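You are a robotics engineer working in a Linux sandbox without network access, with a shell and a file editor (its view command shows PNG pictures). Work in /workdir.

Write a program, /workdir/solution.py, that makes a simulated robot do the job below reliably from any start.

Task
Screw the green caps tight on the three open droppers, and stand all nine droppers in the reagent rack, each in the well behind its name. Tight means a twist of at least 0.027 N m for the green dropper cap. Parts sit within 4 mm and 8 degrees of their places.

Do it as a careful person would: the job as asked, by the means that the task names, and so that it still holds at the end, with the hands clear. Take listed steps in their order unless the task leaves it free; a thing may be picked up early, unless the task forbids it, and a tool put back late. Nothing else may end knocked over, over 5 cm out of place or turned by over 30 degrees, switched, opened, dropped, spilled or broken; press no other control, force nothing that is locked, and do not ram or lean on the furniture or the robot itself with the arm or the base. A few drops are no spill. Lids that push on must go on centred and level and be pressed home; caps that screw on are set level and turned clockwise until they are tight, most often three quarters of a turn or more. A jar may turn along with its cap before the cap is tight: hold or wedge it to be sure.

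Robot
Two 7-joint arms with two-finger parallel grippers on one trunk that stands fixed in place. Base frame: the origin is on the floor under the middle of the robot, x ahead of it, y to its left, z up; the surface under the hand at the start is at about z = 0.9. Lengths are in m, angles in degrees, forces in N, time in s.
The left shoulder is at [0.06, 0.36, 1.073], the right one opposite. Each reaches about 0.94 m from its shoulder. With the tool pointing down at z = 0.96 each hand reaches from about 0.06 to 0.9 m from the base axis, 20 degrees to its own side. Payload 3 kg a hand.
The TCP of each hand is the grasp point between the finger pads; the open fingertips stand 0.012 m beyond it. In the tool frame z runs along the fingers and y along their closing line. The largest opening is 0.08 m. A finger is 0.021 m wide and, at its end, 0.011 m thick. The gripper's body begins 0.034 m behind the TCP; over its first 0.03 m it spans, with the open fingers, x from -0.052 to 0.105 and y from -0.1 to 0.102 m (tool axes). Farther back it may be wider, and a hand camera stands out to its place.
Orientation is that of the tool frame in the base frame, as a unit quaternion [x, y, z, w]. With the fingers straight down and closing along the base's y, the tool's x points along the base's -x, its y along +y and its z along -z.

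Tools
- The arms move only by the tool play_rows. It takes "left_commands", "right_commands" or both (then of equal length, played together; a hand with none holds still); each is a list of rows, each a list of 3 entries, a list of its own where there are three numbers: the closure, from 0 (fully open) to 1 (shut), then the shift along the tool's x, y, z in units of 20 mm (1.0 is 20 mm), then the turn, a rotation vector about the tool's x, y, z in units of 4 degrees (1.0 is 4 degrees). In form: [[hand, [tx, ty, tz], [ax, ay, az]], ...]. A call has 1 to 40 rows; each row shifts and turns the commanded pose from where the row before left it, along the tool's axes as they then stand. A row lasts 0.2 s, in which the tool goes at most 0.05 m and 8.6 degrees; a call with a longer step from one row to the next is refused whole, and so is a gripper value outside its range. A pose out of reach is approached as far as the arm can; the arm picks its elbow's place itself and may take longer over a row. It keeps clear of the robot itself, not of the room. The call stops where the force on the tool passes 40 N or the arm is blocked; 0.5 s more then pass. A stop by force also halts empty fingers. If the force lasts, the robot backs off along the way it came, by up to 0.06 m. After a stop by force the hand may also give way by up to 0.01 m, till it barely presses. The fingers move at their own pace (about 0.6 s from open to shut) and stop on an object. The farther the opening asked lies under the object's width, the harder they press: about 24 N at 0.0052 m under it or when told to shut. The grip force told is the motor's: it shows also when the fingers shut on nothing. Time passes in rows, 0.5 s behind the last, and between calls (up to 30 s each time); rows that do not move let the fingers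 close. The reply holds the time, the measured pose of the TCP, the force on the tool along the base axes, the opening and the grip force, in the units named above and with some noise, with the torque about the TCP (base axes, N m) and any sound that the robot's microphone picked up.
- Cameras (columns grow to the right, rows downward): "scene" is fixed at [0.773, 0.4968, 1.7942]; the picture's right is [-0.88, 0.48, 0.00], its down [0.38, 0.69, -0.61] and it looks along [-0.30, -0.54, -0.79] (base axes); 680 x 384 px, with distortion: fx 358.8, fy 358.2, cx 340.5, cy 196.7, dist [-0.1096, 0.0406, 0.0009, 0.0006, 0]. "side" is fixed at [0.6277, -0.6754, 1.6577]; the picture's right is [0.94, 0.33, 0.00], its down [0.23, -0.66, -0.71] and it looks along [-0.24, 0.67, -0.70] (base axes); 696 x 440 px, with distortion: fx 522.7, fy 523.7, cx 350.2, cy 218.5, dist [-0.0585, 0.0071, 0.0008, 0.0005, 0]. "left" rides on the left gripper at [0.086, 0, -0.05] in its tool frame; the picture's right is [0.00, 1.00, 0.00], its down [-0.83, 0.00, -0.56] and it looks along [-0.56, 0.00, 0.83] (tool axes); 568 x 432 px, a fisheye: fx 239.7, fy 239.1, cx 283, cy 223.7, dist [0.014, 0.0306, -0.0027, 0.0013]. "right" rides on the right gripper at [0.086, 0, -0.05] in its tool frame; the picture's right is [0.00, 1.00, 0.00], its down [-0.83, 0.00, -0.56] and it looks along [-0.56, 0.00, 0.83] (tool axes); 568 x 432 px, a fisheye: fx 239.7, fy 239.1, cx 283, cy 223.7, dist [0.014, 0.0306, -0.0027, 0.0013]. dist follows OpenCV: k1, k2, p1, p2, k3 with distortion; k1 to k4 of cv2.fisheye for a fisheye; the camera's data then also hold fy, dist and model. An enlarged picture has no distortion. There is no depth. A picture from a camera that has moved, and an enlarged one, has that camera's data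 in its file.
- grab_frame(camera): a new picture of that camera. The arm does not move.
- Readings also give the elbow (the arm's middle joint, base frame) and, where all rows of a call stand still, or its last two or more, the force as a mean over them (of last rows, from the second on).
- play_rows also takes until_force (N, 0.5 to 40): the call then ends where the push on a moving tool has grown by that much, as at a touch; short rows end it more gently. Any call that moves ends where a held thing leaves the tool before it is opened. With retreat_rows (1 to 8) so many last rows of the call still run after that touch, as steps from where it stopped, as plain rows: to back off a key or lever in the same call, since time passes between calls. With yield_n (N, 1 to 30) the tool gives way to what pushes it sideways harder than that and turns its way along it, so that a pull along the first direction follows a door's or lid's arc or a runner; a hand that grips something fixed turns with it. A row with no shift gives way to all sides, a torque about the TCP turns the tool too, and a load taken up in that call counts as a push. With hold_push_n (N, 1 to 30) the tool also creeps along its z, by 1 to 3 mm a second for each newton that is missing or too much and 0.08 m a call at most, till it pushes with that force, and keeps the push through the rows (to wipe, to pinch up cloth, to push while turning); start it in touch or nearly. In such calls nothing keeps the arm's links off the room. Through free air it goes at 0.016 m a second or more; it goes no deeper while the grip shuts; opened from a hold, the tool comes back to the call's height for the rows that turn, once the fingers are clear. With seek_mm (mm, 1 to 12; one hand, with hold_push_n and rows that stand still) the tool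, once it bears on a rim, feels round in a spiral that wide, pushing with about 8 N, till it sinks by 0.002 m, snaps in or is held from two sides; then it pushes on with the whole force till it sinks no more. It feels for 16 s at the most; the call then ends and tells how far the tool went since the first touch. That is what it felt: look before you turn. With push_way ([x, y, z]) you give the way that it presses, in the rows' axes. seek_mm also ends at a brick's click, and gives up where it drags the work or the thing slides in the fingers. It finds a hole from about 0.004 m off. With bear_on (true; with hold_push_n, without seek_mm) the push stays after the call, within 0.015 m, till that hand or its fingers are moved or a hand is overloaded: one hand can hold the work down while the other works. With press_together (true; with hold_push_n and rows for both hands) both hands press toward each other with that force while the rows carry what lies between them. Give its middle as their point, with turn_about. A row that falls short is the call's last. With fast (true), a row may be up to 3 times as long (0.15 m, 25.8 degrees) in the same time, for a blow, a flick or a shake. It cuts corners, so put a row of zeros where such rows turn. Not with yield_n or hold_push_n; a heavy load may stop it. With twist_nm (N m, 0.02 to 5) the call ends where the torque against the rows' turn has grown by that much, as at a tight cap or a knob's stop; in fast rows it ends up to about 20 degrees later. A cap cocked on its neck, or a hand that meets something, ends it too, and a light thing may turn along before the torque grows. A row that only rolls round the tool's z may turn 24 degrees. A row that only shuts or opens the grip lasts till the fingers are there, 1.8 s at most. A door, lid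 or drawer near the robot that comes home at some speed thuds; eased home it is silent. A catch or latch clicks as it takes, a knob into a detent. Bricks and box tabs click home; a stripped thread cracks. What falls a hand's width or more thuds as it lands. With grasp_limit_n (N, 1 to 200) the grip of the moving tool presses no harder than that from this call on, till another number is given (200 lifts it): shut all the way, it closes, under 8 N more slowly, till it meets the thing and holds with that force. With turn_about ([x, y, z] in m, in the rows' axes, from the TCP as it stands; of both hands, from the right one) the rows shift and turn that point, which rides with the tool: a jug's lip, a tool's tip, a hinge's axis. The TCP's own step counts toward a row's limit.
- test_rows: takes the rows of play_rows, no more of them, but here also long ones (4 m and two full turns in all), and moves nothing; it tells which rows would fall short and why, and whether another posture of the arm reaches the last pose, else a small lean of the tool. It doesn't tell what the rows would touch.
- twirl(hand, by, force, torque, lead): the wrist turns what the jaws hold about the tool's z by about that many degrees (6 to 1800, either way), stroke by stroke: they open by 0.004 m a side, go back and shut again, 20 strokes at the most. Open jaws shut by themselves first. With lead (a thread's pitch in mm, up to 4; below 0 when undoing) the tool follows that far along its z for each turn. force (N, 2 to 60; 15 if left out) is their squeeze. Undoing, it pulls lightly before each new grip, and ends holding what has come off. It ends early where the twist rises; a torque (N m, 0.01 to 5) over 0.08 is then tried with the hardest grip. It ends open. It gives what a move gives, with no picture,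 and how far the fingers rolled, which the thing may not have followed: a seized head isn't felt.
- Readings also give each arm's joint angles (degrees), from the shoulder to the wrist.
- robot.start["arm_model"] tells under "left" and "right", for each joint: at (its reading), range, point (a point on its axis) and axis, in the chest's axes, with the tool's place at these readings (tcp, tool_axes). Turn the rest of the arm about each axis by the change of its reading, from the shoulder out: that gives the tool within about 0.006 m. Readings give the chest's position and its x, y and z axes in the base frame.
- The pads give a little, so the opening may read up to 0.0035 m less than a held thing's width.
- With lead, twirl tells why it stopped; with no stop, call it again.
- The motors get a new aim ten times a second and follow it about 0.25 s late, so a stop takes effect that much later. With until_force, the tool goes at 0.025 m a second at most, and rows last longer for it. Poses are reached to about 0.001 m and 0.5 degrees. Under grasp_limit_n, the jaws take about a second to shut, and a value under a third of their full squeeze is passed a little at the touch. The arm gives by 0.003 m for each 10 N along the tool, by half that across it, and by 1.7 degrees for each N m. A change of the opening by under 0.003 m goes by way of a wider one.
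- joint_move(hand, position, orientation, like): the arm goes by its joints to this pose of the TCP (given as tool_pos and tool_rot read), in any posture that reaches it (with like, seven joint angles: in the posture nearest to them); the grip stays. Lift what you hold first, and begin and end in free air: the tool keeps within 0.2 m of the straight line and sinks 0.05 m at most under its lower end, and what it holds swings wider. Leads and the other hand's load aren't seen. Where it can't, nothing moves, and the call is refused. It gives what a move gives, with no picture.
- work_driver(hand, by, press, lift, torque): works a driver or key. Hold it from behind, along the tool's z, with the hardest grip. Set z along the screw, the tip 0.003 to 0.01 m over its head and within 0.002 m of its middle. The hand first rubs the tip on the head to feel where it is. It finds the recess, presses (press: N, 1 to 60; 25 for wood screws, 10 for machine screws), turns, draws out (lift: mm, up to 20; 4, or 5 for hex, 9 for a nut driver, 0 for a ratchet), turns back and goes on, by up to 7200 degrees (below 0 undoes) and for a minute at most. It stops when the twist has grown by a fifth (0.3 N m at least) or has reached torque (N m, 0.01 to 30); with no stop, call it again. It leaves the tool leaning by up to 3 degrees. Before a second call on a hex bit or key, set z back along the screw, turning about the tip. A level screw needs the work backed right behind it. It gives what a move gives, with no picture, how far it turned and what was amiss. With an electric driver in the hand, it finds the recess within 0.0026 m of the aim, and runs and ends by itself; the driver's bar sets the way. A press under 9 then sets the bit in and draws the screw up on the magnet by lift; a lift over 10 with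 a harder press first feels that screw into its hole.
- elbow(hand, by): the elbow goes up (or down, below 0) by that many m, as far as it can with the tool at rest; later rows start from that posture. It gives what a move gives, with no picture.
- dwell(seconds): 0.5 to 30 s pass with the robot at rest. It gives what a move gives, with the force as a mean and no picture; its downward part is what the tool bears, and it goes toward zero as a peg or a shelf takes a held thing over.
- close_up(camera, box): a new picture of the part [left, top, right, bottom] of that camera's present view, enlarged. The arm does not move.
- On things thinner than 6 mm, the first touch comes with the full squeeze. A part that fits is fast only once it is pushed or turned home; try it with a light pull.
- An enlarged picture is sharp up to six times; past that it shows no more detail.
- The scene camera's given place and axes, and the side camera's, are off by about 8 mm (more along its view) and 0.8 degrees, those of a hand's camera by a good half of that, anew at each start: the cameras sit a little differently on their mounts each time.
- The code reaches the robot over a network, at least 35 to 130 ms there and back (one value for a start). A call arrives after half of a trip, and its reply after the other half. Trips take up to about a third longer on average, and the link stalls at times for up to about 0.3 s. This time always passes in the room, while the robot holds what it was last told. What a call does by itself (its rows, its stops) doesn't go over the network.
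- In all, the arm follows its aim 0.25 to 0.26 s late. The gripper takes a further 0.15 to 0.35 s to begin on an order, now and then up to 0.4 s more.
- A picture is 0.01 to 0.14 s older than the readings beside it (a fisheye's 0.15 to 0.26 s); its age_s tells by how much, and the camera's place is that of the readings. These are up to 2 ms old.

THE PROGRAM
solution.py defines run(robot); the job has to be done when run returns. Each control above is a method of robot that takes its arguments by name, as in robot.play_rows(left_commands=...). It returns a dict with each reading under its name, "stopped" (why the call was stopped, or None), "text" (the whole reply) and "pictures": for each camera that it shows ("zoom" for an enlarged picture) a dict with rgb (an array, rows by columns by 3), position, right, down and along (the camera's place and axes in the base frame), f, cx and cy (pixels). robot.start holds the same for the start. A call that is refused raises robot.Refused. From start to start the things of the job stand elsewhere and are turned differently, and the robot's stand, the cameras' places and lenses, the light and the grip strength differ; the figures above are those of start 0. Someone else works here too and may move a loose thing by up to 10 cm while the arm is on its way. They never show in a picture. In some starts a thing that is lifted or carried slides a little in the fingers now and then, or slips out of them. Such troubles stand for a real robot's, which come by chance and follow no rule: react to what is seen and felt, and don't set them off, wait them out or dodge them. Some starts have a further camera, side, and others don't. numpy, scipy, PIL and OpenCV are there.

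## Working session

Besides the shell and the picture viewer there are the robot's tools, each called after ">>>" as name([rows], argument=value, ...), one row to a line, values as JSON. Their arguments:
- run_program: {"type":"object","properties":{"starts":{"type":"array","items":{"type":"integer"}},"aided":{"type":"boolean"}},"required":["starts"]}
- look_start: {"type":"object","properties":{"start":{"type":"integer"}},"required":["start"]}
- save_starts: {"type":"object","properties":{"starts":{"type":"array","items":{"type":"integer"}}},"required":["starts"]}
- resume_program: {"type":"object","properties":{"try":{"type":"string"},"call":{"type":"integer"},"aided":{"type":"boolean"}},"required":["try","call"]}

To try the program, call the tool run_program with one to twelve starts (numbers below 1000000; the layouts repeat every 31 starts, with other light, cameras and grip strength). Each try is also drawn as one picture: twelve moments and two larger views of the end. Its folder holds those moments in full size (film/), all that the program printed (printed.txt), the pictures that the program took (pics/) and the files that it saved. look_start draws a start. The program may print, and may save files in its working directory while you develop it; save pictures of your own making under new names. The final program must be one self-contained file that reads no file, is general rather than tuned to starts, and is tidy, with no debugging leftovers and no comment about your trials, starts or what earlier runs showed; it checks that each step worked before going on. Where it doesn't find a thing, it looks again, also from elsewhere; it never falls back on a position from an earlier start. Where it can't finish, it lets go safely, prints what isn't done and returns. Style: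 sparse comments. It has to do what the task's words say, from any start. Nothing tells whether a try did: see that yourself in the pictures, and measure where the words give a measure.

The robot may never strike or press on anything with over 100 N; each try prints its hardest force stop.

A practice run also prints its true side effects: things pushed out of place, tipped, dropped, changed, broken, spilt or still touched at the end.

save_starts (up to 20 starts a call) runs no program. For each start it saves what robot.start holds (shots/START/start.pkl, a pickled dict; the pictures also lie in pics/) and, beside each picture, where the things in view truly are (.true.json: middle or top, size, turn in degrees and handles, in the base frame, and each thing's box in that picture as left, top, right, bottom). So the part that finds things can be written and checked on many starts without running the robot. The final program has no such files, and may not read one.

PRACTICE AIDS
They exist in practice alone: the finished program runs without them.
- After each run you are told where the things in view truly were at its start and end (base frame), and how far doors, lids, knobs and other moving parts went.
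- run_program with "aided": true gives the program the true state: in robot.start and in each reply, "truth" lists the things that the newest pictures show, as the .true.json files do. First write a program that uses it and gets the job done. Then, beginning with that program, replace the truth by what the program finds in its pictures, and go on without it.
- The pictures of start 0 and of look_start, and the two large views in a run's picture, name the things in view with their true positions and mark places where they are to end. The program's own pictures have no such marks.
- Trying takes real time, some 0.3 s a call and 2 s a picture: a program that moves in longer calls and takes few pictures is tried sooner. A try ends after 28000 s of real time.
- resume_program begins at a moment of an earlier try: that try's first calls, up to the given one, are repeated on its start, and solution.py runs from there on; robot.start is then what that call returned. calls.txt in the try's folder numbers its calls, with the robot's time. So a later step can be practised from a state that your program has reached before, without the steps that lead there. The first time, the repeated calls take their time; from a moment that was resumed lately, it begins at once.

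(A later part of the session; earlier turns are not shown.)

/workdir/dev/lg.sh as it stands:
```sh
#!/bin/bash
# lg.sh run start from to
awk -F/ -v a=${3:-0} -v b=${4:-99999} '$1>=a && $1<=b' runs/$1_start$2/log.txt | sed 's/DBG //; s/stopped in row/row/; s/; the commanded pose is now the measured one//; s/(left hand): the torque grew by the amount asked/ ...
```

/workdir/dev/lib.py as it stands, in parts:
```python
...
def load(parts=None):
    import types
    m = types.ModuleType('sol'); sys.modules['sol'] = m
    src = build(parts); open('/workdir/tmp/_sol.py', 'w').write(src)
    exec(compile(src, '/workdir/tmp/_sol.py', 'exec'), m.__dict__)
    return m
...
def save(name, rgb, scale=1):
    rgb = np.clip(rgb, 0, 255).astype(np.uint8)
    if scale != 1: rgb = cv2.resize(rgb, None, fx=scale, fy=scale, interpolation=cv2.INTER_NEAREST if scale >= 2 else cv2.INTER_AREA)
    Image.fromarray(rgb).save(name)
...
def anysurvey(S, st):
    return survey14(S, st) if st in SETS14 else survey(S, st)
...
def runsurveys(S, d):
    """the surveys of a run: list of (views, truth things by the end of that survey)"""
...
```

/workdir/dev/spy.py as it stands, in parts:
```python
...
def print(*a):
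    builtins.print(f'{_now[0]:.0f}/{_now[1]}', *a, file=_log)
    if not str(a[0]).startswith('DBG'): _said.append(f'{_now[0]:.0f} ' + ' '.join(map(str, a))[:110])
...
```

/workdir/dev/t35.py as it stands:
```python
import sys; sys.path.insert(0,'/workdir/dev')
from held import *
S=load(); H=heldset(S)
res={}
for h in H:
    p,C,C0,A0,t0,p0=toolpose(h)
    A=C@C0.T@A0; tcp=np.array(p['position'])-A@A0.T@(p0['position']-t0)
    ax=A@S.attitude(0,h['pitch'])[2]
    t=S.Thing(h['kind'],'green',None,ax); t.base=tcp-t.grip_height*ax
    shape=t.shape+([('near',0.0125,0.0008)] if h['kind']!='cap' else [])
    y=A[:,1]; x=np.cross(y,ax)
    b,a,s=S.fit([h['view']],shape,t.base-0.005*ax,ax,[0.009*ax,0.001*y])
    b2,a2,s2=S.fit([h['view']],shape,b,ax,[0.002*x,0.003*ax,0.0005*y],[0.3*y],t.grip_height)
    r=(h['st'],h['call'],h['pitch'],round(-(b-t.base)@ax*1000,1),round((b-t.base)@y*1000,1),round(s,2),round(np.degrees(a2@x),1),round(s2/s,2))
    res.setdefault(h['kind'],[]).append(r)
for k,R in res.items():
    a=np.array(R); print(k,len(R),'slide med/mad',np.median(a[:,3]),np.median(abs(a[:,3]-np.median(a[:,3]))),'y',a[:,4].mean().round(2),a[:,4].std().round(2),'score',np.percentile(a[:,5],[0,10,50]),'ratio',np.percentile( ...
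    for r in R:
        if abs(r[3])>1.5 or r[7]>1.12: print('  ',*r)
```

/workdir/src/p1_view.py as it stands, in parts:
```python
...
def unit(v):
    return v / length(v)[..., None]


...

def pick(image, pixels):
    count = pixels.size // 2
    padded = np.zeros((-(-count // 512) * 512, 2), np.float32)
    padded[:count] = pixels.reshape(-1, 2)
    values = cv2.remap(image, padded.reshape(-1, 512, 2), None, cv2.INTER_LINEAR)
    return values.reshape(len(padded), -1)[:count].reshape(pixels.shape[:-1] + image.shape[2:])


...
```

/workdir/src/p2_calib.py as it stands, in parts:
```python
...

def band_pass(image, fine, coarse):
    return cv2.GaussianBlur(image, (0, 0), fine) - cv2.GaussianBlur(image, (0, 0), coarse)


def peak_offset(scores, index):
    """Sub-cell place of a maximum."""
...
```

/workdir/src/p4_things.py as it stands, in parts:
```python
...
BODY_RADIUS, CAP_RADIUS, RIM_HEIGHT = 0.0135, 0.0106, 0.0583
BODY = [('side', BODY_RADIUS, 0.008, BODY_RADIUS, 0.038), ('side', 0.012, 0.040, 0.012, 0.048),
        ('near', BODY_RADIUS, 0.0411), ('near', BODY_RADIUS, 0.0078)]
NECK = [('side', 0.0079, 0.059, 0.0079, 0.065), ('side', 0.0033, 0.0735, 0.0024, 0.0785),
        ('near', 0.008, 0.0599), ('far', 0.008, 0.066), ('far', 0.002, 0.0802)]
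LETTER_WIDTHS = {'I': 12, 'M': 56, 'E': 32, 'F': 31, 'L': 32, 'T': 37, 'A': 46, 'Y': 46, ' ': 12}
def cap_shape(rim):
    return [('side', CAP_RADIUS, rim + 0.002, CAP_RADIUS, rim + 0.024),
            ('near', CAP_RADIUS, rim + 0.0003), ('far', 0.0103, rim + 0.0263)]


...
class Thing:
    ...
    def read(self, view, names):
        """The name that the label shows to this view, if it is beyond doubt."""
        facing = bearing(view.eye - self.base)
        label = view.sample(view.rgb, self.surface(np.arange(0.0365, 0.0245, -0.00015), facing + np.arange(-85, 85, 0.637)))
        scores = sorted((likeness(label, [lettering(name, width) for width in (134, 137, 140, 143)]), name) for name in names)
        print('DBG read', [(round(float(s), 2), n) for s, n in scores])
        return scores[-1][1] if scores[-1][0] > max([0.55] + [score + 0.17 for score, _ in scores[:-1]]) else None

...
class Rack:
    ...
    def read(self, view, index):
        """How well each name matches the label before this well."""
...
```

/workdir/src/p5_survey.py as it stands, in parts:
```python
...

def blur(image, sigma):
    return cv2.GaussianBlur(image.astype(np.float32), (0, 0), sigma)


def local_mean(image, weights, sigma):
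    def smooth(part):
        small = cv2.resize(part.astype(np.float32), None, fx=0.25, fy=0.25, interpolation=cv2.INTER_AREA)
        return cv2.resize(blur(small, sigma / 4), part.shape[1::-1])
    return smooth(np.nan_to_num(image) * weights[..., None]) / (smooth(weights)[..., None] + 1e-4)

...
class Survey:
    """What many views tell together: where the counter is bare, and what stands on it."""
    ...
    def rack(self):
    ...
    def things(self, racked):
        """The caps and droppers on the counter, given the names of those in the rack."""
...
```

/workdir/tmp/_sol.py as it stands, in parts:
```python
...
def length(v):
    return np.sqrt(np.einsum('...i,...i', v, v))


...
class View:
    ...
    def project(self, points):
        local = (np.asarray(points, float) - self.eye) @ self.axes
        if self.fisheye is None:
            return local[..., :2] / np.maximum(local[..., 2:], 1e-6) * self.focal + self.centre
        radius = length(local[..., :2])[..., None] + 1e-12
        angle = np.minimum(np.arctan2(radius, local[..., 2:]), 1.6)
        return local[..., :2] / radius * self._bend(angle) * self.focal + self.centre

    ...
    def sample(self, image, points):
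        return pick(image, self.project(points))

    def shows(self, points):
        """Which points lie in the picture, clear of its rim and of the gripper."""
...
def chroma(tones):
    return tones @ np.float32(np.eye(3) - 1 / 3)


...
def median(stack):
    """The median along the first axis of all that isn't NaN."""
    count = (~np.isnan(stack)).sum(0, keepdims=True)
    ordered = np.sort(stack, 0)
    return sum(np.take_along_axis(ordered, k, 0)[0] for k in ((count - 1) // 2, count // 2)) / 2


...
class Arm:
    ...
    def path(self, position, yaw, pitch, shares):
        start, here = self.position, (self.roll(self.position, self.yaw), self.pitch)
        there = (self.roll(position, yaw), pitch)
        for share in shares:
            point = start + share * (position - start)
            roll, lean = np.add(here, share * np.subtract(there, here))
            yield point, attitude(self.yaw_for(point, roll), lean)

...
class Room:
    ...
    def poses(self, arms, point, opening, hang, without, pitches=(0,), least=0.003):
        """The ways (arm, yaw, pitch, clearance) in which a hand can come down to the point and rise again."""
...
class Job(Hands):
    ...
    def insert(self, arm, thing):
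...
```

View /workdir/tmp/a.png

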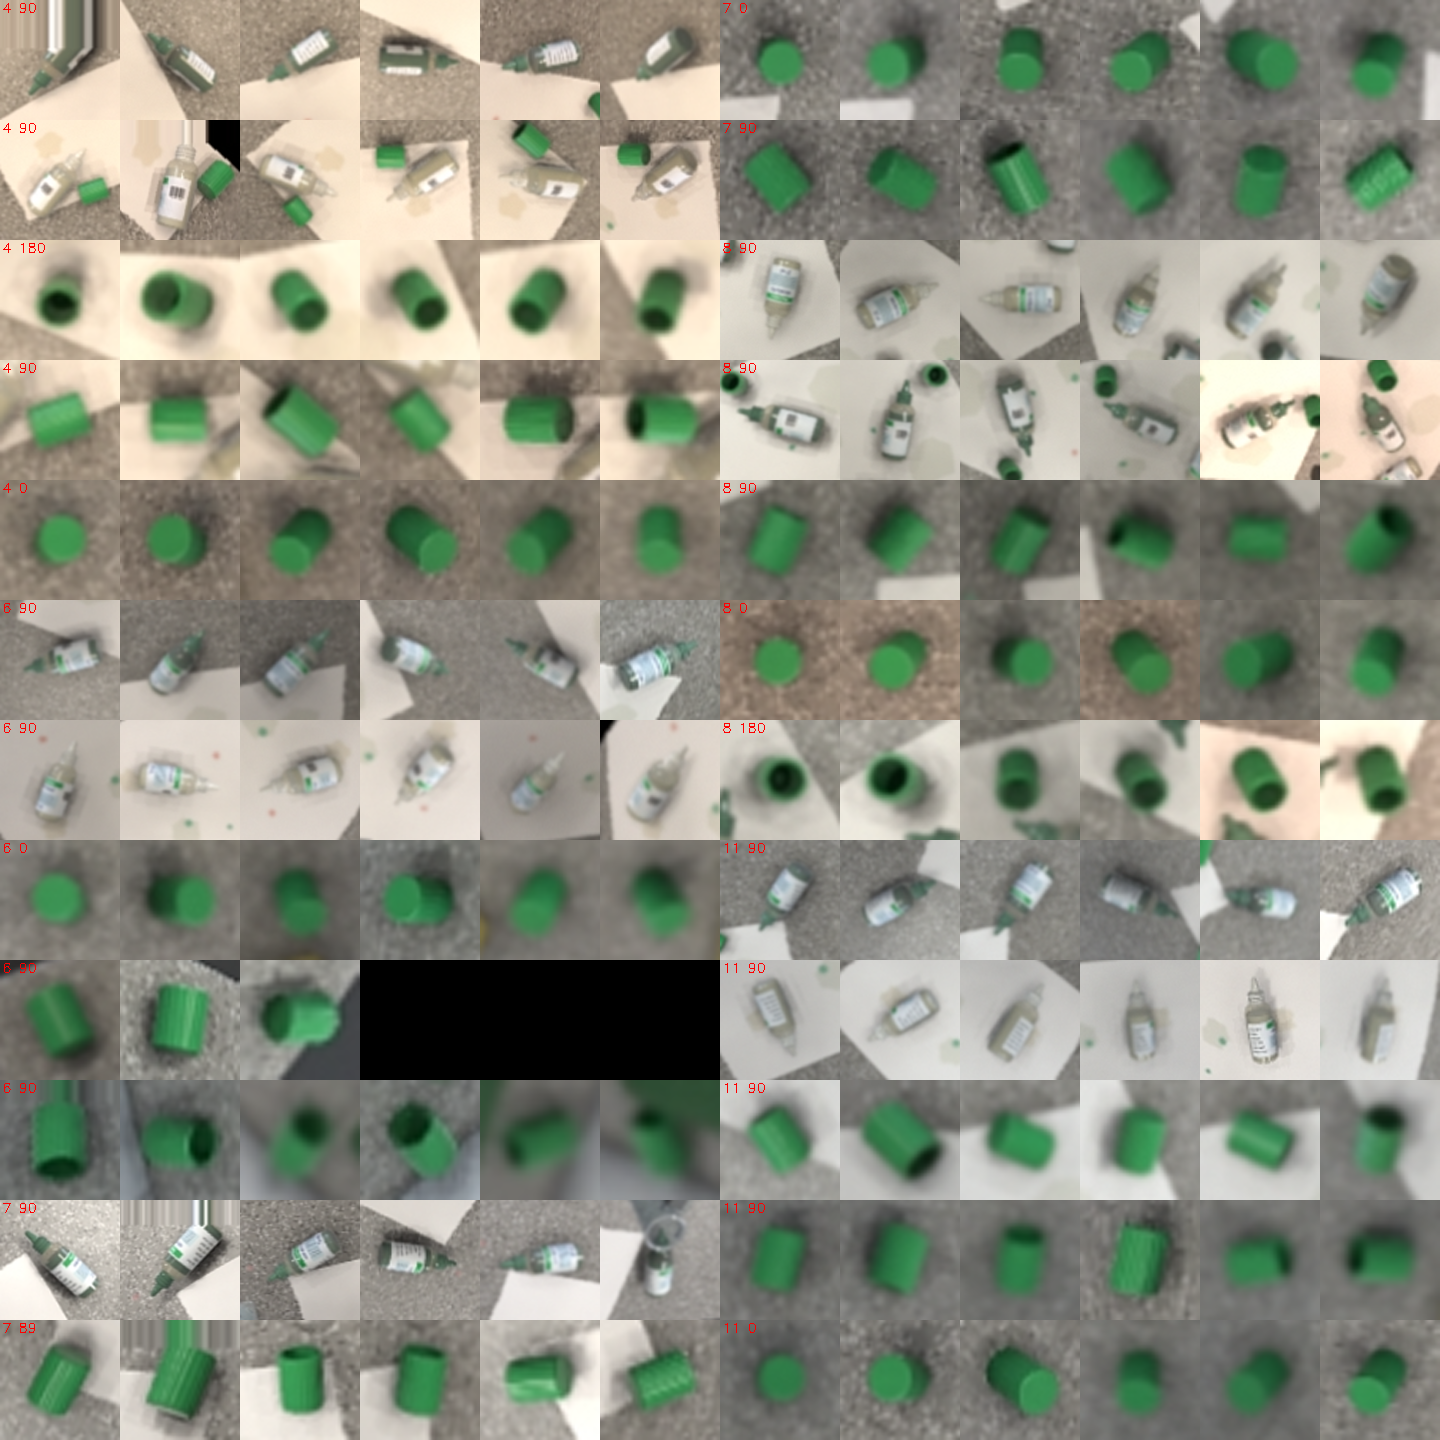

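```bash
cd /workdir; cat dev/t32.py; cat dev/cache2.py; cat dev/t31.py; python3 - <<'E'
import json
T=json.load(open('/workdir/runs/016_start2/truth.json'))
seen={}
for c,t,th in T[:18]:
    for q in th: seen[(q['name'],round(q['centre'][0],2),round(q['centre'][1],2))]=q
for q in seen.values():
    if 'dropper' not in q['name']: print({k:q[k] for k in q if k not in('box',)})
E
```

```text
import sys; sys.path.insert(0,'/workdir/dev')
from lib import *
S=load(); L=FakeLink(S)
R={**pickle.load(open('tmp/roomsA.pkl','rb')),**pickle.load(open('tmp/roomsB.pkl','rb'))}
tiles=[]
for st in [int(a) for a in sys.argv[1:]]:
    room,T,plan=R[st]
    h=room.heights()
    col=cv2.applyColorMap(np.clip((h-0.9)/0.19*255,0,255).astype(np.uint8),cv2.COLORMAP_JET)[...,::-1]
    im=np.where((h>0.9)[...,None],0.65*col+0.35*plan,plan)
    both=np.vstack([x[170:,180:560][::-1,::-1] for x in (plan,im)]).astype(np.uint8)
    both=cv2.resize(both,None,fx=1.3,fy=1.3)
    cv2.putText(both,str(st),(5,20),0,0.7,(255,255,0),2)
    tiles.append(both)
save('tmp/a.png',np.vstack([np.hstack(tiles[i:i+3]) for i in range(0,len(tiles),3)]))
import sys; sys.path.insert(0,'/workdir/dev')
from lib import *
S=load()
out={}
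for st in [int(a) for a in sys.argv[2:]]:
    V,T=anysurvey(S,st)
    sv=S.Survey(V); rack=sv.rack(); things=sv.things({}); room=S.Room(sv,rack,things)
    out[st]=(room,T,np.clip(np.exp(sv.plan)*110,0,255).astype(np.uint8))
pickle.dump(out,open(sys.argv[1],'wb'))
import sys; sys.path.insert(0,'/workdir/dev')
from lib import *
S=load(); L=FakeLink(S)
R={**pickle.load(open('tmp/roomsA.pkl','rb')),**pickle.load(open('tmp/roomsB.pkl','rb'))}
for st,(room,T,plan) in sorted(R.items()):
    o=[]
    for cap in [t for t in room.things if t.kind=='cap']:
        s=f'({cap.base[0]:.2f},{cap.base[1]:.2f})'
        for without in ([cap]+[t for t in room.things if t.kind=='open'], list(room.things)):
            P=room.poses(L.arms,cap.point(0.023),0.033,0.023,without,S.PITCHES,-0.02)
            if P:
                p=max(P,key=lambda p:min(p[3],0.012)-1e-4*abs(p[2])); s+=f' {p[0].hand[0]}{p[2]}/{p[3]*1000:.0f}'
            else: s+=' none'
        o.append(s)
    print(st,' | '.join(o))
{'name': 'photometer vial', 'centre': [0.53, -0.34, 0.936], 'size': [0.025, 0.025, 0.072], 'yaw': -90.0, 'tilt': 0, 'foot_top_z': [0.9, 0.972]}
{'name': 'photometer vial', 'centre': [0.54, -0.27, 0.936], 'size': [0.025, 0.025, 0.072], 'yaw': -90.0, 'tilt': 0, 'foot_top_z': [0.9, 0.972]}
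{'name': 'chlorine comparator', 'centre': [0.528, -0.046, 0.947], 'size': [0.068, 0.038, 0.094], 'yaw': -96.0, 'tilt': 0, 'foot_top_z': [0.9, 0.994]}
{'name': 'pH comparator', 'centre': [0.572, 0.444, 0.947], 'size': [0.068, 0.038, 0.094], 'yaw': -82.0, 'tilt': 0, 'foot_top_z': [0.9, 0.994]}
{'name': 'spa sample bottle cap', 'centre': [0.75, 0.46, 1.023], 'size': [0.039, 0.039, 0.016], 'yaw': -84.0, 'tilt': 0, 'foot_top_z': [1.015, 1.031]}
{'name': 'pool sample bottle cap', 'centre': [0.67, 0.58, 1.023], 'size': [0.039, 0.039, 0.016], 'yaw': -84.0, 'tilt': 0, 'foot_top_z': [1.015, 1.031]}
{'name': 'zero button', 'centre': [0.68, -0.402, 0.966], 'handles': [[0.68, -0.402, 0.969]], 'moves': 'slides', 'axis': [0.0, 0.0, -1.0], 'now': -0.0, 'shut_open': [0.0, 0.003]}
{'name': 'photometer lid', 'centre': [0.751, -0.36, 0.991], 'handles': [[0.712, -0.36, 1.002]], 'moves': 'turns', 'axis': [0.0, 1.0, 0.0], 'pivot': [0.79, -0.36, 0.965], 'now': 0.0, 'shut_open': [0.0, 88.0]}
{'name': 'power button', 'centre': [0.68, -0.445, 0.966], 'handles': [[0.68, -0.445, 0.969]], 'moves': 'slides', 'axis': [0.0, 0.0, -1.0], 'now': -0.0, 'shut_open': [0.0, 0.003]}
```

```bash
cd /workdir; python3 dev/t32.py 2 22 16 0 5 7; dev/lg.sh 016 2 150 400 | grep -v read; dev/lg.sh 016 16 100 200 | grep -v read
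```

```text
162/91 held g.open (0.452, 0.225) [ 0.9  0.5 -0.3] [-0.4  0.1] 0.41
168/94 set down True [0.4515 0.2244 0.9005]
171/96 grasp g.cap at (0.641, 0.355) left -7.5 0 0.0191 171.0
179/100 inspect g.cap at (0.641, 0.355) [-0.2  0.1  0. ] 0.55 1.0
191/107 held g.cap at (0.458, 0.140) [ 0.3  0.2 -0.3] [1.9 0. ] 0.77
191/108 inspect g.open (0.455, 0.140) [-1.3 -0.4  0. ] 0.44 0.0
194/110 held g.cap at (0.454, 0.140) [-0.2  0.3 -0.5] [0.1 0.5] 0.78
194/111 inspect g.open (0.456, 0.139) [ 0.6 -0.4  0. ] 0.47 0.0
205/119 settle 0.0003 [-0.0008  0.0005  0.0002] 0.32
208/120 seat True [ 0.8 -0.4 71.3] [ 1.1 -0.7 62.1] [0.0, 0.4, 0.9]
217/121 twist 252 None [0.4575 0.1387 0.9816] [-0.4, 0.1, 12.3] [0.09, 0.03, -0.03]
220/122 twist 40 None [0.458  0.1383 0.9814] [-0.2, -0.2, 10.8] [0.19, 0.1, -0.02]
238/130 twist 58 row 19 TQ [0.4583 0.1372 0.9772] [0.3, 0.0, -0.3] [0.02, 0.04, 0.0]
239/131 twist 2 row 6 TQ [0.4591 0.1366 0.9771] [0.0, -0.2, 1.2] [-0.01, 0.04, -0.01]
242/134 inspect g.capped (0.457, 0.138) [ 1.8 -1.7  0. ] 0.65 1.0
242/134 tight 359.7870806063148 2 0.6
242/134 grasp g.cap at (0.816, 0.128) left -7.5 10 0.0129 242.4
250/138 inspect g.cap at (0.816, 0.128) [-0.1  0.1  0. ] 0.5 1.0
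271/148 held g.cap at (0.450, -0.017) [-0.1  0.2 -0.4] [3.8 0. ] 0.73
275/150 Trouble: the g.cap at (0.450, -0.017) met something
282/154 held g.cap at (0.386, 0.095) [-0.5 -0.2 -0.2] [0.9 0. ] 0.74
290/159 set down True [0.384  0.0952 0.9014]
294/162 survey begins 1
330/192 survey [] ['g.capped (0.457, 0.137) 0.60', 'yellow capped (0.602, -0.269) 0.59', 'yellow capped (0.652, -0.207) 0.58', 'blue capped (0.712, -0.206) 0.63', 'blue c
330/192 grasp g.open (0.451, 0.223) right 90.0 0 0.037 330.1
353/196 inspect g.open (0.452, 0.224) [0.7 0.4 0. ] 0.61 0.0
361/202 held g.open (0.446, 0.219) [ 0.6  0.2 -0.8] [-0. -0.] 0.49
366/204 set down True [0.4462 0.219  0.9007]
369/206 grasp g.open (0.459, 0.055) right 82.5 0 0.0363 368.8
374/210 inspect g.open (0.459, 0.055) [-0.5 -0.1  0. ] 0.55 0.0
386/216 Trouble: the g.open (0.375, 0.172) is not in the fingers
386/216 the g.open (0.375, 0.172) is not in the fingers
388/217 survey begins 2
102/57 grasp g.open (0.690, 0.260) left -37.5 0 0.0603 101.9
107/60 inspect g.open (0.690, 0.260) [-0.1  0.   0. ] 0.42 0.0
119/67 held g.open (0.451, 0.060) [ 2.5  0.8 -0.5] [-1.   0.1] 0.44
124/69 set down True [0.4515 0.0595 0.9014]
126/71 grasp g.open (0.777, 0.185) left -45.0 0 0.0389 126.5
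131/74 inspect g.open (0.777, 0.185) [0.1 0.3 0. ] 0.62 0.07
143/81 held g.open (0.454, 0.224) [-0.1  0.2 -0.1] [-0.2 -0.1] 0.61
148/83 set down True [0.4549 0.2235 0.8997]
151/85 grasp g.cap at (0.820, 0.137) left -52.5 10 0.0183 151.2
159/89 inspect g.cap at (0.820, 0.137) [0.1 0.2 0. ] 0.56 1.0
172/96 held g.cap at (0.516, 0.022) [-0.2  0.5 -0.9] [1.9 0. ] 0.64
179/99 set down True [0.5162 0.0231 0.9011]
182/101 grasp g.cap at (0.516, 0.023) left -75.0 -10 0.0129 182.2
190/105 inspect g.cap at (0.517, 0.022) [ 0.3 -0.8  0. ] 0.55 1.0
193/107 Trouble: the hand met something over the g.cap at (0.517, 0.022)
194/108 survey begins 1
```

View /workdir/tmp/a.png

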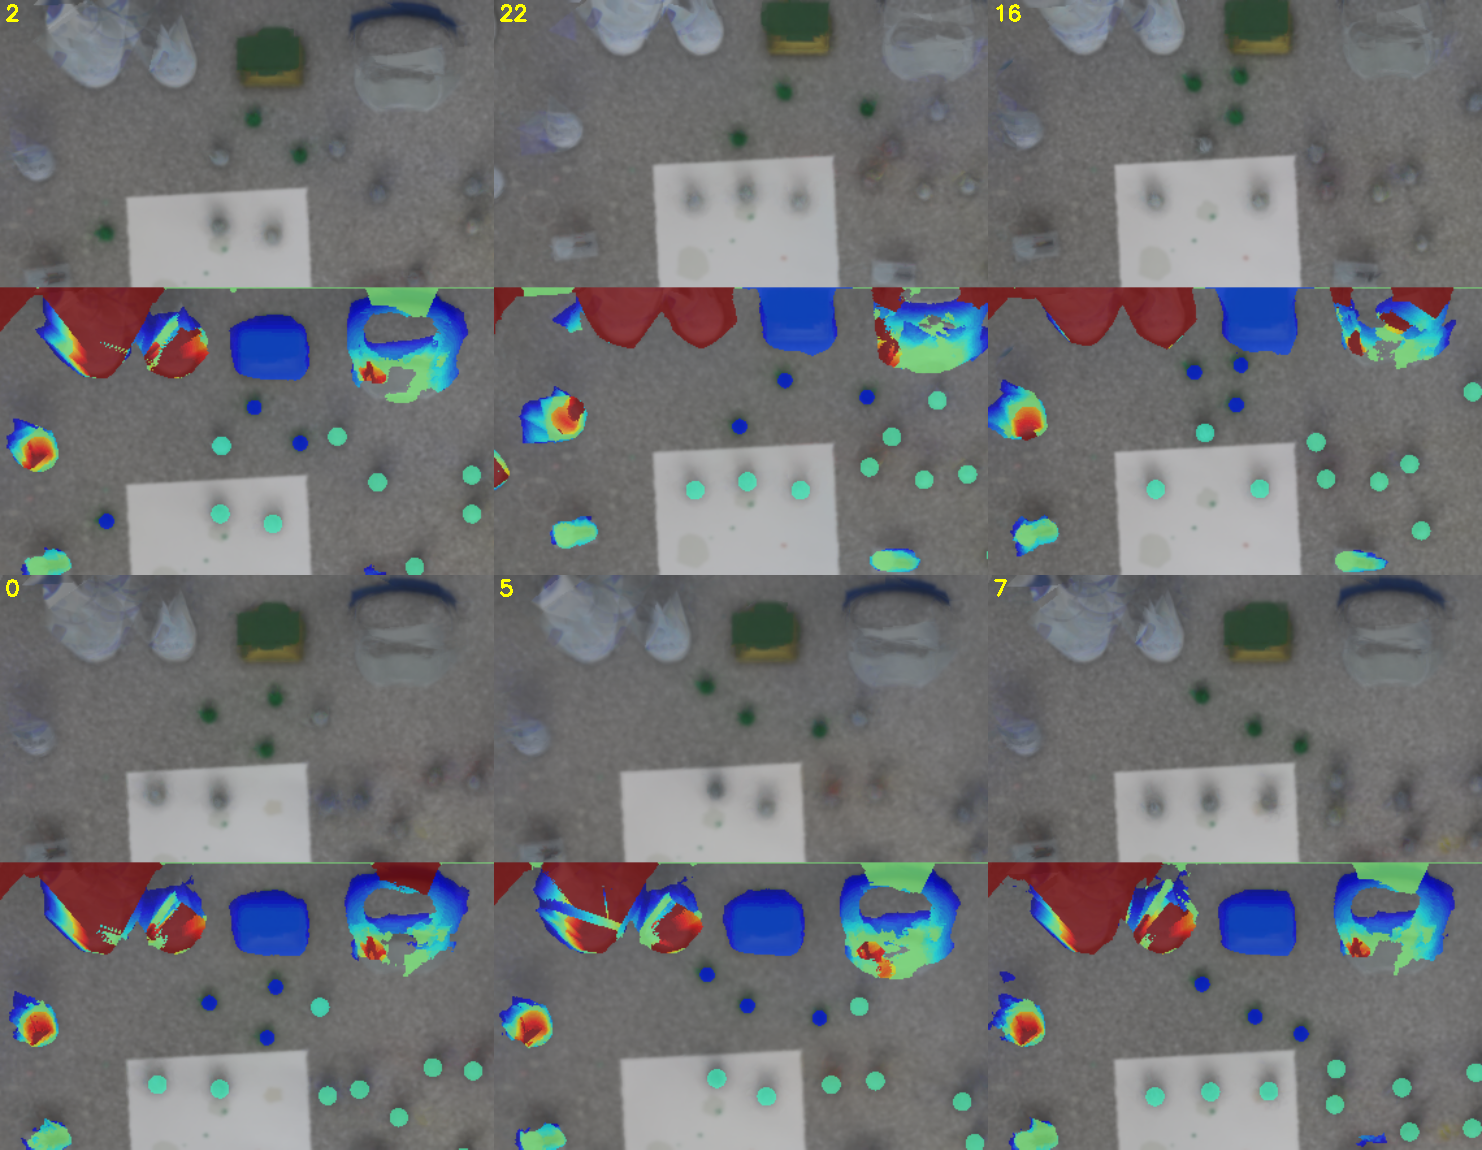

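```bash
cd /workdir; cat > dev/t41.py <<'E'
import sys; sys.path.insert(0,'/workdir/dev')
from lib import *
S=load()
rows=[]
for st in (11,4,8):
    V,T=runsurveys(S,f'/workdir/runs/017_start{st}')[1]
    c=np.array([q for q in T if 'rack' in q['name']][0]['centre']); c[2]=0.95
    vs=sorted([v for v in V if v.shows(c+np.outer([-.02,.02],S.UP)).all()],key=lambda v:S.length(v.eye-c))
    print(st,len(vs),[round(S.length(v.eye-c),2) for v in vs])
    row=[]
    for v in vs[:4]:
        p=v.project(c); h=int(v.focal[0]*0.15/S.length(v.eye-c))
        row.append(cv2.resize(cv2.getRectSubPix(v.rgb,(2*h,2*h),tuple(map(float,p))),(380,380),interpolation=cv2.INTER_CUBIC))
    rows.append(np.hstack(row))
    for q in T:
        if 'blue' in q['name'] or 'rack' in q['name']:
            p=np.array(q['centre'])
            if 'rack' in q['name']: p=p+[0.06,0.03,0.015]
            t=np.array([np.log(v.sample(v.rgb,p[None])[0]+8.)-np.median(np.log(v.rgb[::4,::4]+8.),(0,1)) for v in vs if v.shows(p[None])[0]])
            print('  ',q['name'],q['centre'],np.median(t,0).round(2),np.median(S.chroma(t),0).round(2))
save('/workdir/tmp/a.png',np.vstack(rows))
E
python3 dev/t41.py
```

```text
11 6 [np.float64(0.31), np.float64(0.31), np.float64(0.36), np.float64(0.39), np.float64(0.42), np.float64(0.47)]
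   blue dropper cap [0.375, -0.313, 1.001] [-1.2  -0.64  0.06] [-0.58 -0.04  0.62]
   reagent rack [0.368, -0.26, 0.915] [-0.7  -0.4   0.05] [-0.35 -0.05  0.4 ]
   blue dropper cap [0.326, -0.367, 0.943] [-0.61 -0.29  0.15] [-0.39 -0.06  0.45]
   blue dropper cap [0.753, -0.158, 0.971] [-1.13 -0.48  0.23] [-0.64 -0.03  0.67]
4 6 [np.float64(0.3), np.float64(0.3), np.float64(0.35), np.float64(0.38), np.float64(0.41), np.float64(0.46)]
   reagent rack [0.368, -0.26, 0.915] [-0.51 -0.43 -0.25] [-0.11 -0.03  0.14]
   blue dropper cap [0.664, -0.049, 0.971] [-0.79 -0.31  0.3 ] [-0.54 -0.04  0.59]
   blue dropper cap [0.762, -0.072, 0.971] [-0.96 -0.4   0.26] [-0.59 -0.04  0.63]
   blue dropper cap [0.59, -0.341, 0.913] [-0.57 -0.18  0.31] [-0.41 -0.05  0.49]
8 5 [np.float64(0.27), np.float64(0.34), np.float64(0.36), np.float64(0.46), np.float64(0.55)]
   reagent rack [0.368, -0.36, 0.915] [-0.65 -0.35  0.14] [-0.33 -0.06  0.39]
   blue dropper cap [0.674, -0.116, 0.971] [-0.91 -0.39  0.25] [-0.56 -0.04  0.6 ]
   blue dropper cap [0.688, -0.332, 0.971] [-1.09 -0.49  0.18] [-0.62 -0.02  0.65]
   blue dropper cap [0.627, -0.235, 0.971] [-1.16 -0.59  0.1 ] [-0.6  -0.03  0.63]
```

View /workdir/tmp/a.png

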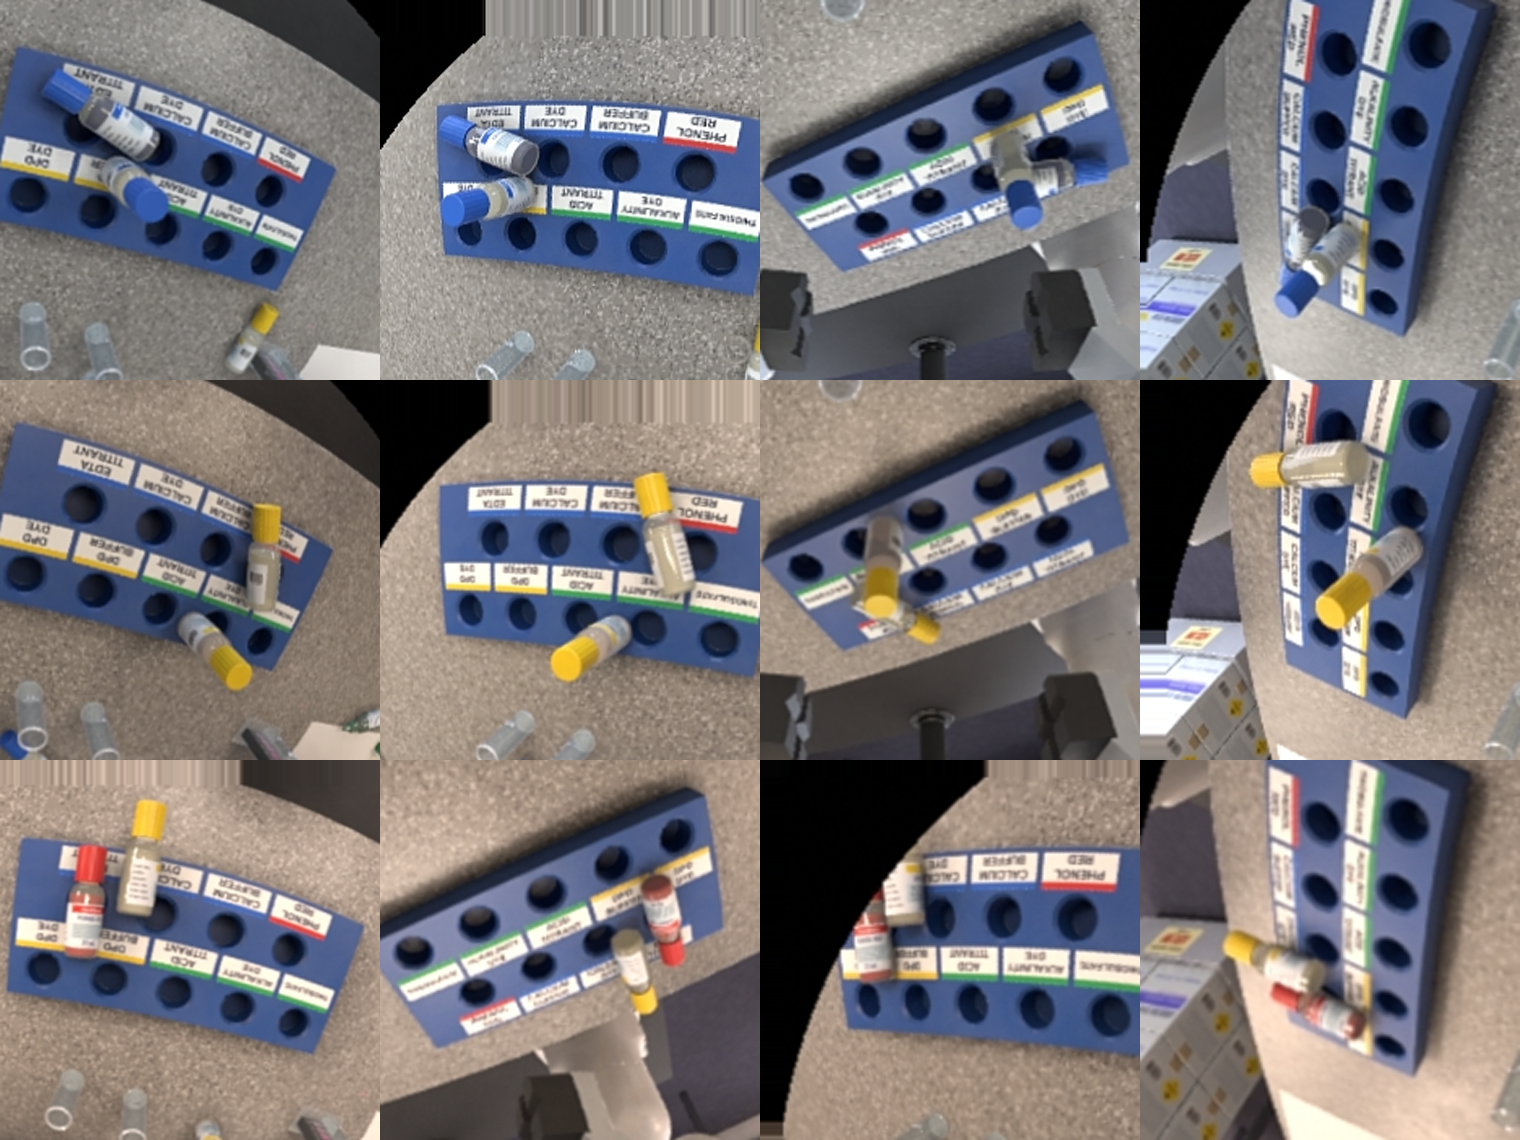

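```bash
cd /workdir; cp -r src tmp/src_v1; cat > src/p3_fit.py <<'E'


def outline(view, shape, bases, axes):
    """Short strokes along the edges that a round thing shows to the view, for each of its poses."""
    to_eye = view.eye - bases
    height = (to_eye * axes).sum(1, keepdims=True)
    distance = length(to_eye - height * axes)[:, None] + 1e-9
    front = (to_eye - height * axes) / distance
    along = np.linspace(0, 1, 12)
    strokes = []
    for kind, *numbers in shape:
        if kind == 'side':
            r0, h0, r1, h1 = numbers
            radii, heights = r0 + (r1 - r0) * along, h0 + (h1 - h0) * along
            angles = np.arccos(np.clip((radii + (r1 - r0) / (h1 - h0) * (height - heights)) / distance, -1, 1))
            strokes += [(radii, heights, angles), (radii, heights, -angles)]
        else:
            # An end that faces the view shows its far edge against the ground.
            middle = np.pi * ({'top': 1, 'foot': -1, 'ring': 0}[kind] * (height - numbers[1]) > 0)
            strokes += [(numbers[0] + 0 * along, numbers[1] + 0 * along, middle + 0.75 * (along + part))
                        for part in (-1.5, -0.5, 0.5)]
    radii, heights, angles = (np.stack(part, -2).astype(np.float32) for part in zip(*strokes))
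    local = np.stack(np.broadcast_arrays(radii * np.cos(angles), radii * np.sin(angles), heights), -1)
    return bases[:, None, None] + local @ np.stack([front, np.cross(axes, front), axes], 1)[:, None]


def edge_strength(view, strokes, sigma):
    """How sharply the picture changes across each stroke."""
    pixels, size = view.project(strokes).astype(np.float32), np.array(view.rgb.shape[1::-1])
    low = np.clip([pixels[..., k].min() - 3 * sigma - 2 for k in (0, 1)], 0, size - 4).astype(int)
    high = np.clip([pixels[..., k].max() + 3 * sigma + 3 for k in (0, 1)], low + 4, size).astype(int)
    image = blur(np.log(view.rgb[low[1]:high[1], low[0]:high[0]] + np.float32(20)), sigma)
    right, down = (pick(cv2.Sobel(image, cv2.CV_32F, *order), pixels - low) for order in ((1, 0), (0, 1)))
    tangents = unit(np.gradient(pixels, axis=-2))[..., None, :, :]
    return length((tangents[..., 1] @ right - tangents[..., 0] @ down)[..., 0, :]) * 0.31 * sigma / strokes.shape[2]


def match(views, shape, bases, axes, step):
    """How well each pose fits the edges in the pictures, if poses lie `step` apart."""
    scores = np.zeros(len(bases))
    for view in views:
        sigma = max(1.0, 0.55 * step * view.focal[0] / length(bases.mean(0) + 0.03 * axes.mean(0) - view.eye))
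        for first in range(0, len(bases), 1000):
            part = slice(first, first + 1000)
            scores[part] += np.sqrt(edge_strength(view, outline(view, shape, bases[part], axes[part]), sigma)).mean(1)
    return scores / len(views)


def lattice(counts):
    return np.stack(np.meshgrid(*[np.arange(-n, n + 1) for n in counts]), -1).reshape(-1, len(counts))


def fit(views, shape, base, axis, shifts, tilts=(), middle=0.0):
    """Moves a shape onto the edges in the pictures, by at most these shifts and these tilts about the height `middle`."""
    freedoms = np.array([[*shift, 0, 0, 0] for shift in shifts] + [[0, 0, 0, *tilt] for tilt in tilts])
    lever = 0.7 * max(abs(stroke[2] - middle) for stroke in shape)
    step = 0.0007 if len(freedoms) < 3 else 0.0011
    counts = np.ceil((length(freedoms[:, :3]) + lever * length(freedoms[:, 3:])) / step).astype(int)
    freedoms = freedoms / counts[:, None]
    for _ in range(4):
        trials = lattice(counts) @ freedoms
        axes = Rotation.from_rotvec(trials[:, 3:]).apply(axis)
        bases = base + trials[:, :3] + middle * (axis - axes)
        scores = match(views, shape, bases, axes, step)
        base, axis = bases[np.argmax(scores)], axes[np.argmax(scores)]
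        freedoms, step, counts = freedoms / 2.2, step / 2.2, np.full(len(counts), 3 if len(counts) < 3 else 2)
    return base, axis, scores.max()
E
python3 - <<'E'
import re
p='/workdir/src/p1_view.py'; s=open(p).read()
s=s.replace("return v / length(v)[..., None]","return v / (length(v)[..., None] + 1e-12)")
s=s.replace('''def pick(image, pixels):''','''def blur(image, sigma):
    return cv2.GaussianBlur(image.astype(np.float32), (0, 0), sigma)


def band_pass(image, fine, coarse):
    return blur(image, fine) - blur(image, coarse)


def pick(image, pixels):''')
open(p,'w').write(s)
p='/workdir/src/p2_calib.py'; s=open(p).read()
s=s.replace('''def band_pass(image, fine, coarse):
    return cv2.GaussianBlur(image, (0, 0), fine) - cv2.GaussianBlur(image, (0, 0), coarse)


''','')
open(p,'w').write(s)
p='/workdir/src/p5_survey.py'; s=open(p).read()
s=s.replace('''def blur(image, sigma):
    return cv2.GaussianBlur(image.astype(np.float32), (0, 0), sigma)


''','')
open(p,'w').write(s)
p='/workdir/src/p4_things.py'; s=open(p).read()
s=s.replace("('near', BODY_RADIUS, 0.0411), ('near', BODY_RADIUS, 0.0078)","('ring', BODY_RADIUS, 0.0411), ('ring', BODY_RADIUS, 0.0078)")
s=s.replace("('near', 0.008, 0.0599), ('far', 0.008, 0.066), ('far', 0.002, 0.0802)","('ring', 0.008, 0.0599), ('top', 0.008, 0.066), ('top', 0.002, 0.0802)")
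s=s.replace("('near', CAP_RADIUS, rim + 0.0003), ('far', 0.0103, rim + 0.0263)","('ring' if rim else 'foot', CAP_RADIUS, rim + 0.0003), ('top', 0.0103, rim + 0.0263)")
open(p,'w').write(s)
E
cat > dev/t42.py <<'E'
import sys; sys.path.insert(0,'/workdir/dev')
from lib import *
S=load()
for st in (2,4):
    V,T=anysurvey(S,st); t=time.time()
    sv=S.Survey(V); t1=time.time(); rack=sv.rack(); t2=time.time(); things=sv.things({}); t3=time.time()
    print(st,round(t1-t,1),round(t2-t1,1),round(t3-t2,1),[f'{t} {t.score:.2f}' for t in things])
E
python3 dev/t42.py; sed -i "s/('near',0.0125/('foot',0.0125/" dev/t35.py; python3 dev/t35.py
```

```text
2 7.2 2.2 7.2 ['yellow capped dropper at (0.652, -0.207) 0.58', 'yellow capped dropper at (0.602, -0.270) 0.56', 'blue capped dropper at (0.712, -0.207) 0.61', 'blue capped dropper at (0.771, 0.000) 0.61', 'blue capped dropper at (0.701, -0.062) 0.55', 'red capped dropper at (0.571, -0.119) 0.59', 'green cap at (0.641, 0.355) 0.67', 'green cap at (0.816, 0.128) 0.64', 'green cap at (0.761, 0.057) 0.60', 'green open dropper at (0.652, 0.180) 0.68', 'green open dropper at (0.757, 0.178) 0.63', 'green open dropper at (0.637, 0.099) 0.48']
4 5.9 1.6 6.4 ['yellow capped dropper at (0.591, -0.155) 0.56', 'yellow capped dropper at (0.523, -0.149) 0.54', 'blue capped dropper at (0.689, -0.251) 0.62', 'blue capped dropper at (0.664, -0.049) 0.57', 'blue capped dropper at (0.761, -0.072) 0.56', 'red capped dropper at (0.603, -0.042) 0.54', 'green cap at (0.789, 0.178) 0.68', 'green cap at (0.727, 0.128) 0.65', 'green cap at (0.819, 0.028) 0.60', 'green open dropper at (0.652, 0.180) 0.69', 'green open dropper at (0.736, 0.023) 0.57', 'green open dropper at (0.640, 0.260) 0.48']
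open 34 slide med/mad 0.30000000000000004 1.0 y 0.44 0.75 score [0.34 0.36 0.43] ratio [1.035 1.188 1.28 ]
   1 288 0.0 -2.6 0.9 0.36 -0.0 1.05
   16 51 0.0 3.4 0.1 0.38 0.3 1.12
   16 81 0.0 1.2 0.8 0.47 0.0 1.28
   2 71 0.0 1.5 0.4 0.46 -0.1 1.13
   2 91 0.0 2.2 0.1 0.34 1.0 1.21
   2 202 0.0 3.9 -0.8 0.45 0.7 1.05
   2 327 0.0 3.9 -0.7 0.42 0.7 1.24
   22 48 0.0 2.6 -0.4 0.38 0.1 1.11
   22 87 0.0 2.0 1.6 0.43 -0.1 1.1
   4 70 0.0 -1.2 1.0 0.47 -0.1 1.16
   5 50 0.0 1.2 -0.7 0.36 -0.1 1.13
   5 65 0.0 -1.8 -0.6 0.42 -0.4 1.01
   5 79 0.0 1.1 -0.5 0.36 0.1 1.2
   9 55 0.0 4.6 0.6 0.42 0.7 1.12
   9 93 10.0 3.9 0.9 0.42 0.4 1.03
cap 45 slide med/mad -0.2 0.39999999999999997 y 0.54 0.52 score [0.36  0.484 0.6  ] ratio [1.13  1.478 1.63 ]
   1 184 0.0 -2.1 1.5 0.52 -1.0 1.56
   1 308 0.0 -0.2 0.2 0.56 -3.0 1.18
   13 113 10.0 -0.1 0.3 0.54 -2.3 1.28
   16 96 10.0 -0.1 0.3 0.56 -1.6 1.13
   16 241 0.0 3.2 0.5 0.49 1.7 1.49
   2 148 10.0 0.1 -0.2 0.6 -4.1 1.22
   2 258 0.0 1.5 -0.0 0.54 -1.7 1.58
   2 380 0.0 3.2 1.6 0.38 -1.1 1.06
   22 103 0.0 -0.9 0.7 0.66 -1.6 1.34
   22 162 0.0 -0.2 0.5 0.72 -2.1 1.13
   22 244 -40.0 -0.6 2.1 0.36 1.8 1.62
   3 137 0.0 -1.1 0.4 0.71 -1.3 1.17
   3 178 -10.0 -2.2 -1.0 0.48 0.1 1.46
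   3 194 0.0 -3.2 0.3 0.48 -2.0 1.63
   4 145 0.0 -0.4 1.0 0.65 -1.3 1.17
   4 186 25.0 -0.3 0.9 0.6 -0.5 1.35
   5 131 18.0 -0.2 0.3 0.47 9.1 1.2
   5 148 0.0 -0.1 0.1 0.54 -2.6 1.14
   5 199 0.0 0.0 0.3 0.62 -2.6 1.29
   6 165 0.0 -1.8 0.4 0.59 -2.4 1.02
   6 196 18.0 -0.1 0.4 0.52 6.2 1.25
   6 213 0.0 0.0 0.7 0.5 -2.5 1.43
   9 111 10.0 0.3 0.3 0.6 -1.8 1.18
   9 169 18.0 0.1 0.5 0.57 -2.0 1.16
   9 257 0.0 1.2 2.1 0.6 -0.4 1.37
capped 72 slide med/mad -0.2 0.6000000000000001 y 0.34 0.61 score [0.38  0.511 0.61 ] ratio [1.06  1.239 1.46 ]
   1 345 0.0 0.8 0.1 0.57 0.5 1.3
   1 367 0.0 1.4 0.2 0.61 0.7 1.24
   1 522 0.0 -1.5 -0.3 0.49 0.2 1.15
   13 334 0.0 2.0 0.5 0.6 0.0 1.29
   13 360 0.0 0.9 0.6 0.65 -0.0 1.23
   13 384 0.0 -1.9 0.0 0.52 -0.3 1.14
   13 402 0.0 0.9 0.6 0.55 0.3 1.3
   13 529 0.0 1.8 0.9 0.58 -0.4 1.14
   22 205 0.0 2.0 1.1 0.38 -0.1 1.46
   22 225 -10.0 0.7 2.1 0.45 0.2 1.4
   3 398 0.0 -1.0 1.0 0.6 -0.2 1.13
   4 392 0.0 1.1 1.0 0.54 -0.3 1.13
   5 275 0.0 -0.7 -0.3 0.5 -0.3 1.32
   6 276 0.0 1.3 0.0 0.6 -0.3 1.16
   6 359 0.0 1.0 0.0 0.63 -0.3 1.14
   6 376 0.0 -1.7 -0.5 0.5 -0.2 1.21
   6 418 0.0 0.8 -0.5 0.58 -0.4 1.2
   9 291 0.0 9.1 0.5 0.74 -0.8 1.01
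   9 421 0.0 -2.2 0.7 0.51 0.5 1.2
   9 489 10.0 1.8 0.8 0.46 -0.4 1.31
```

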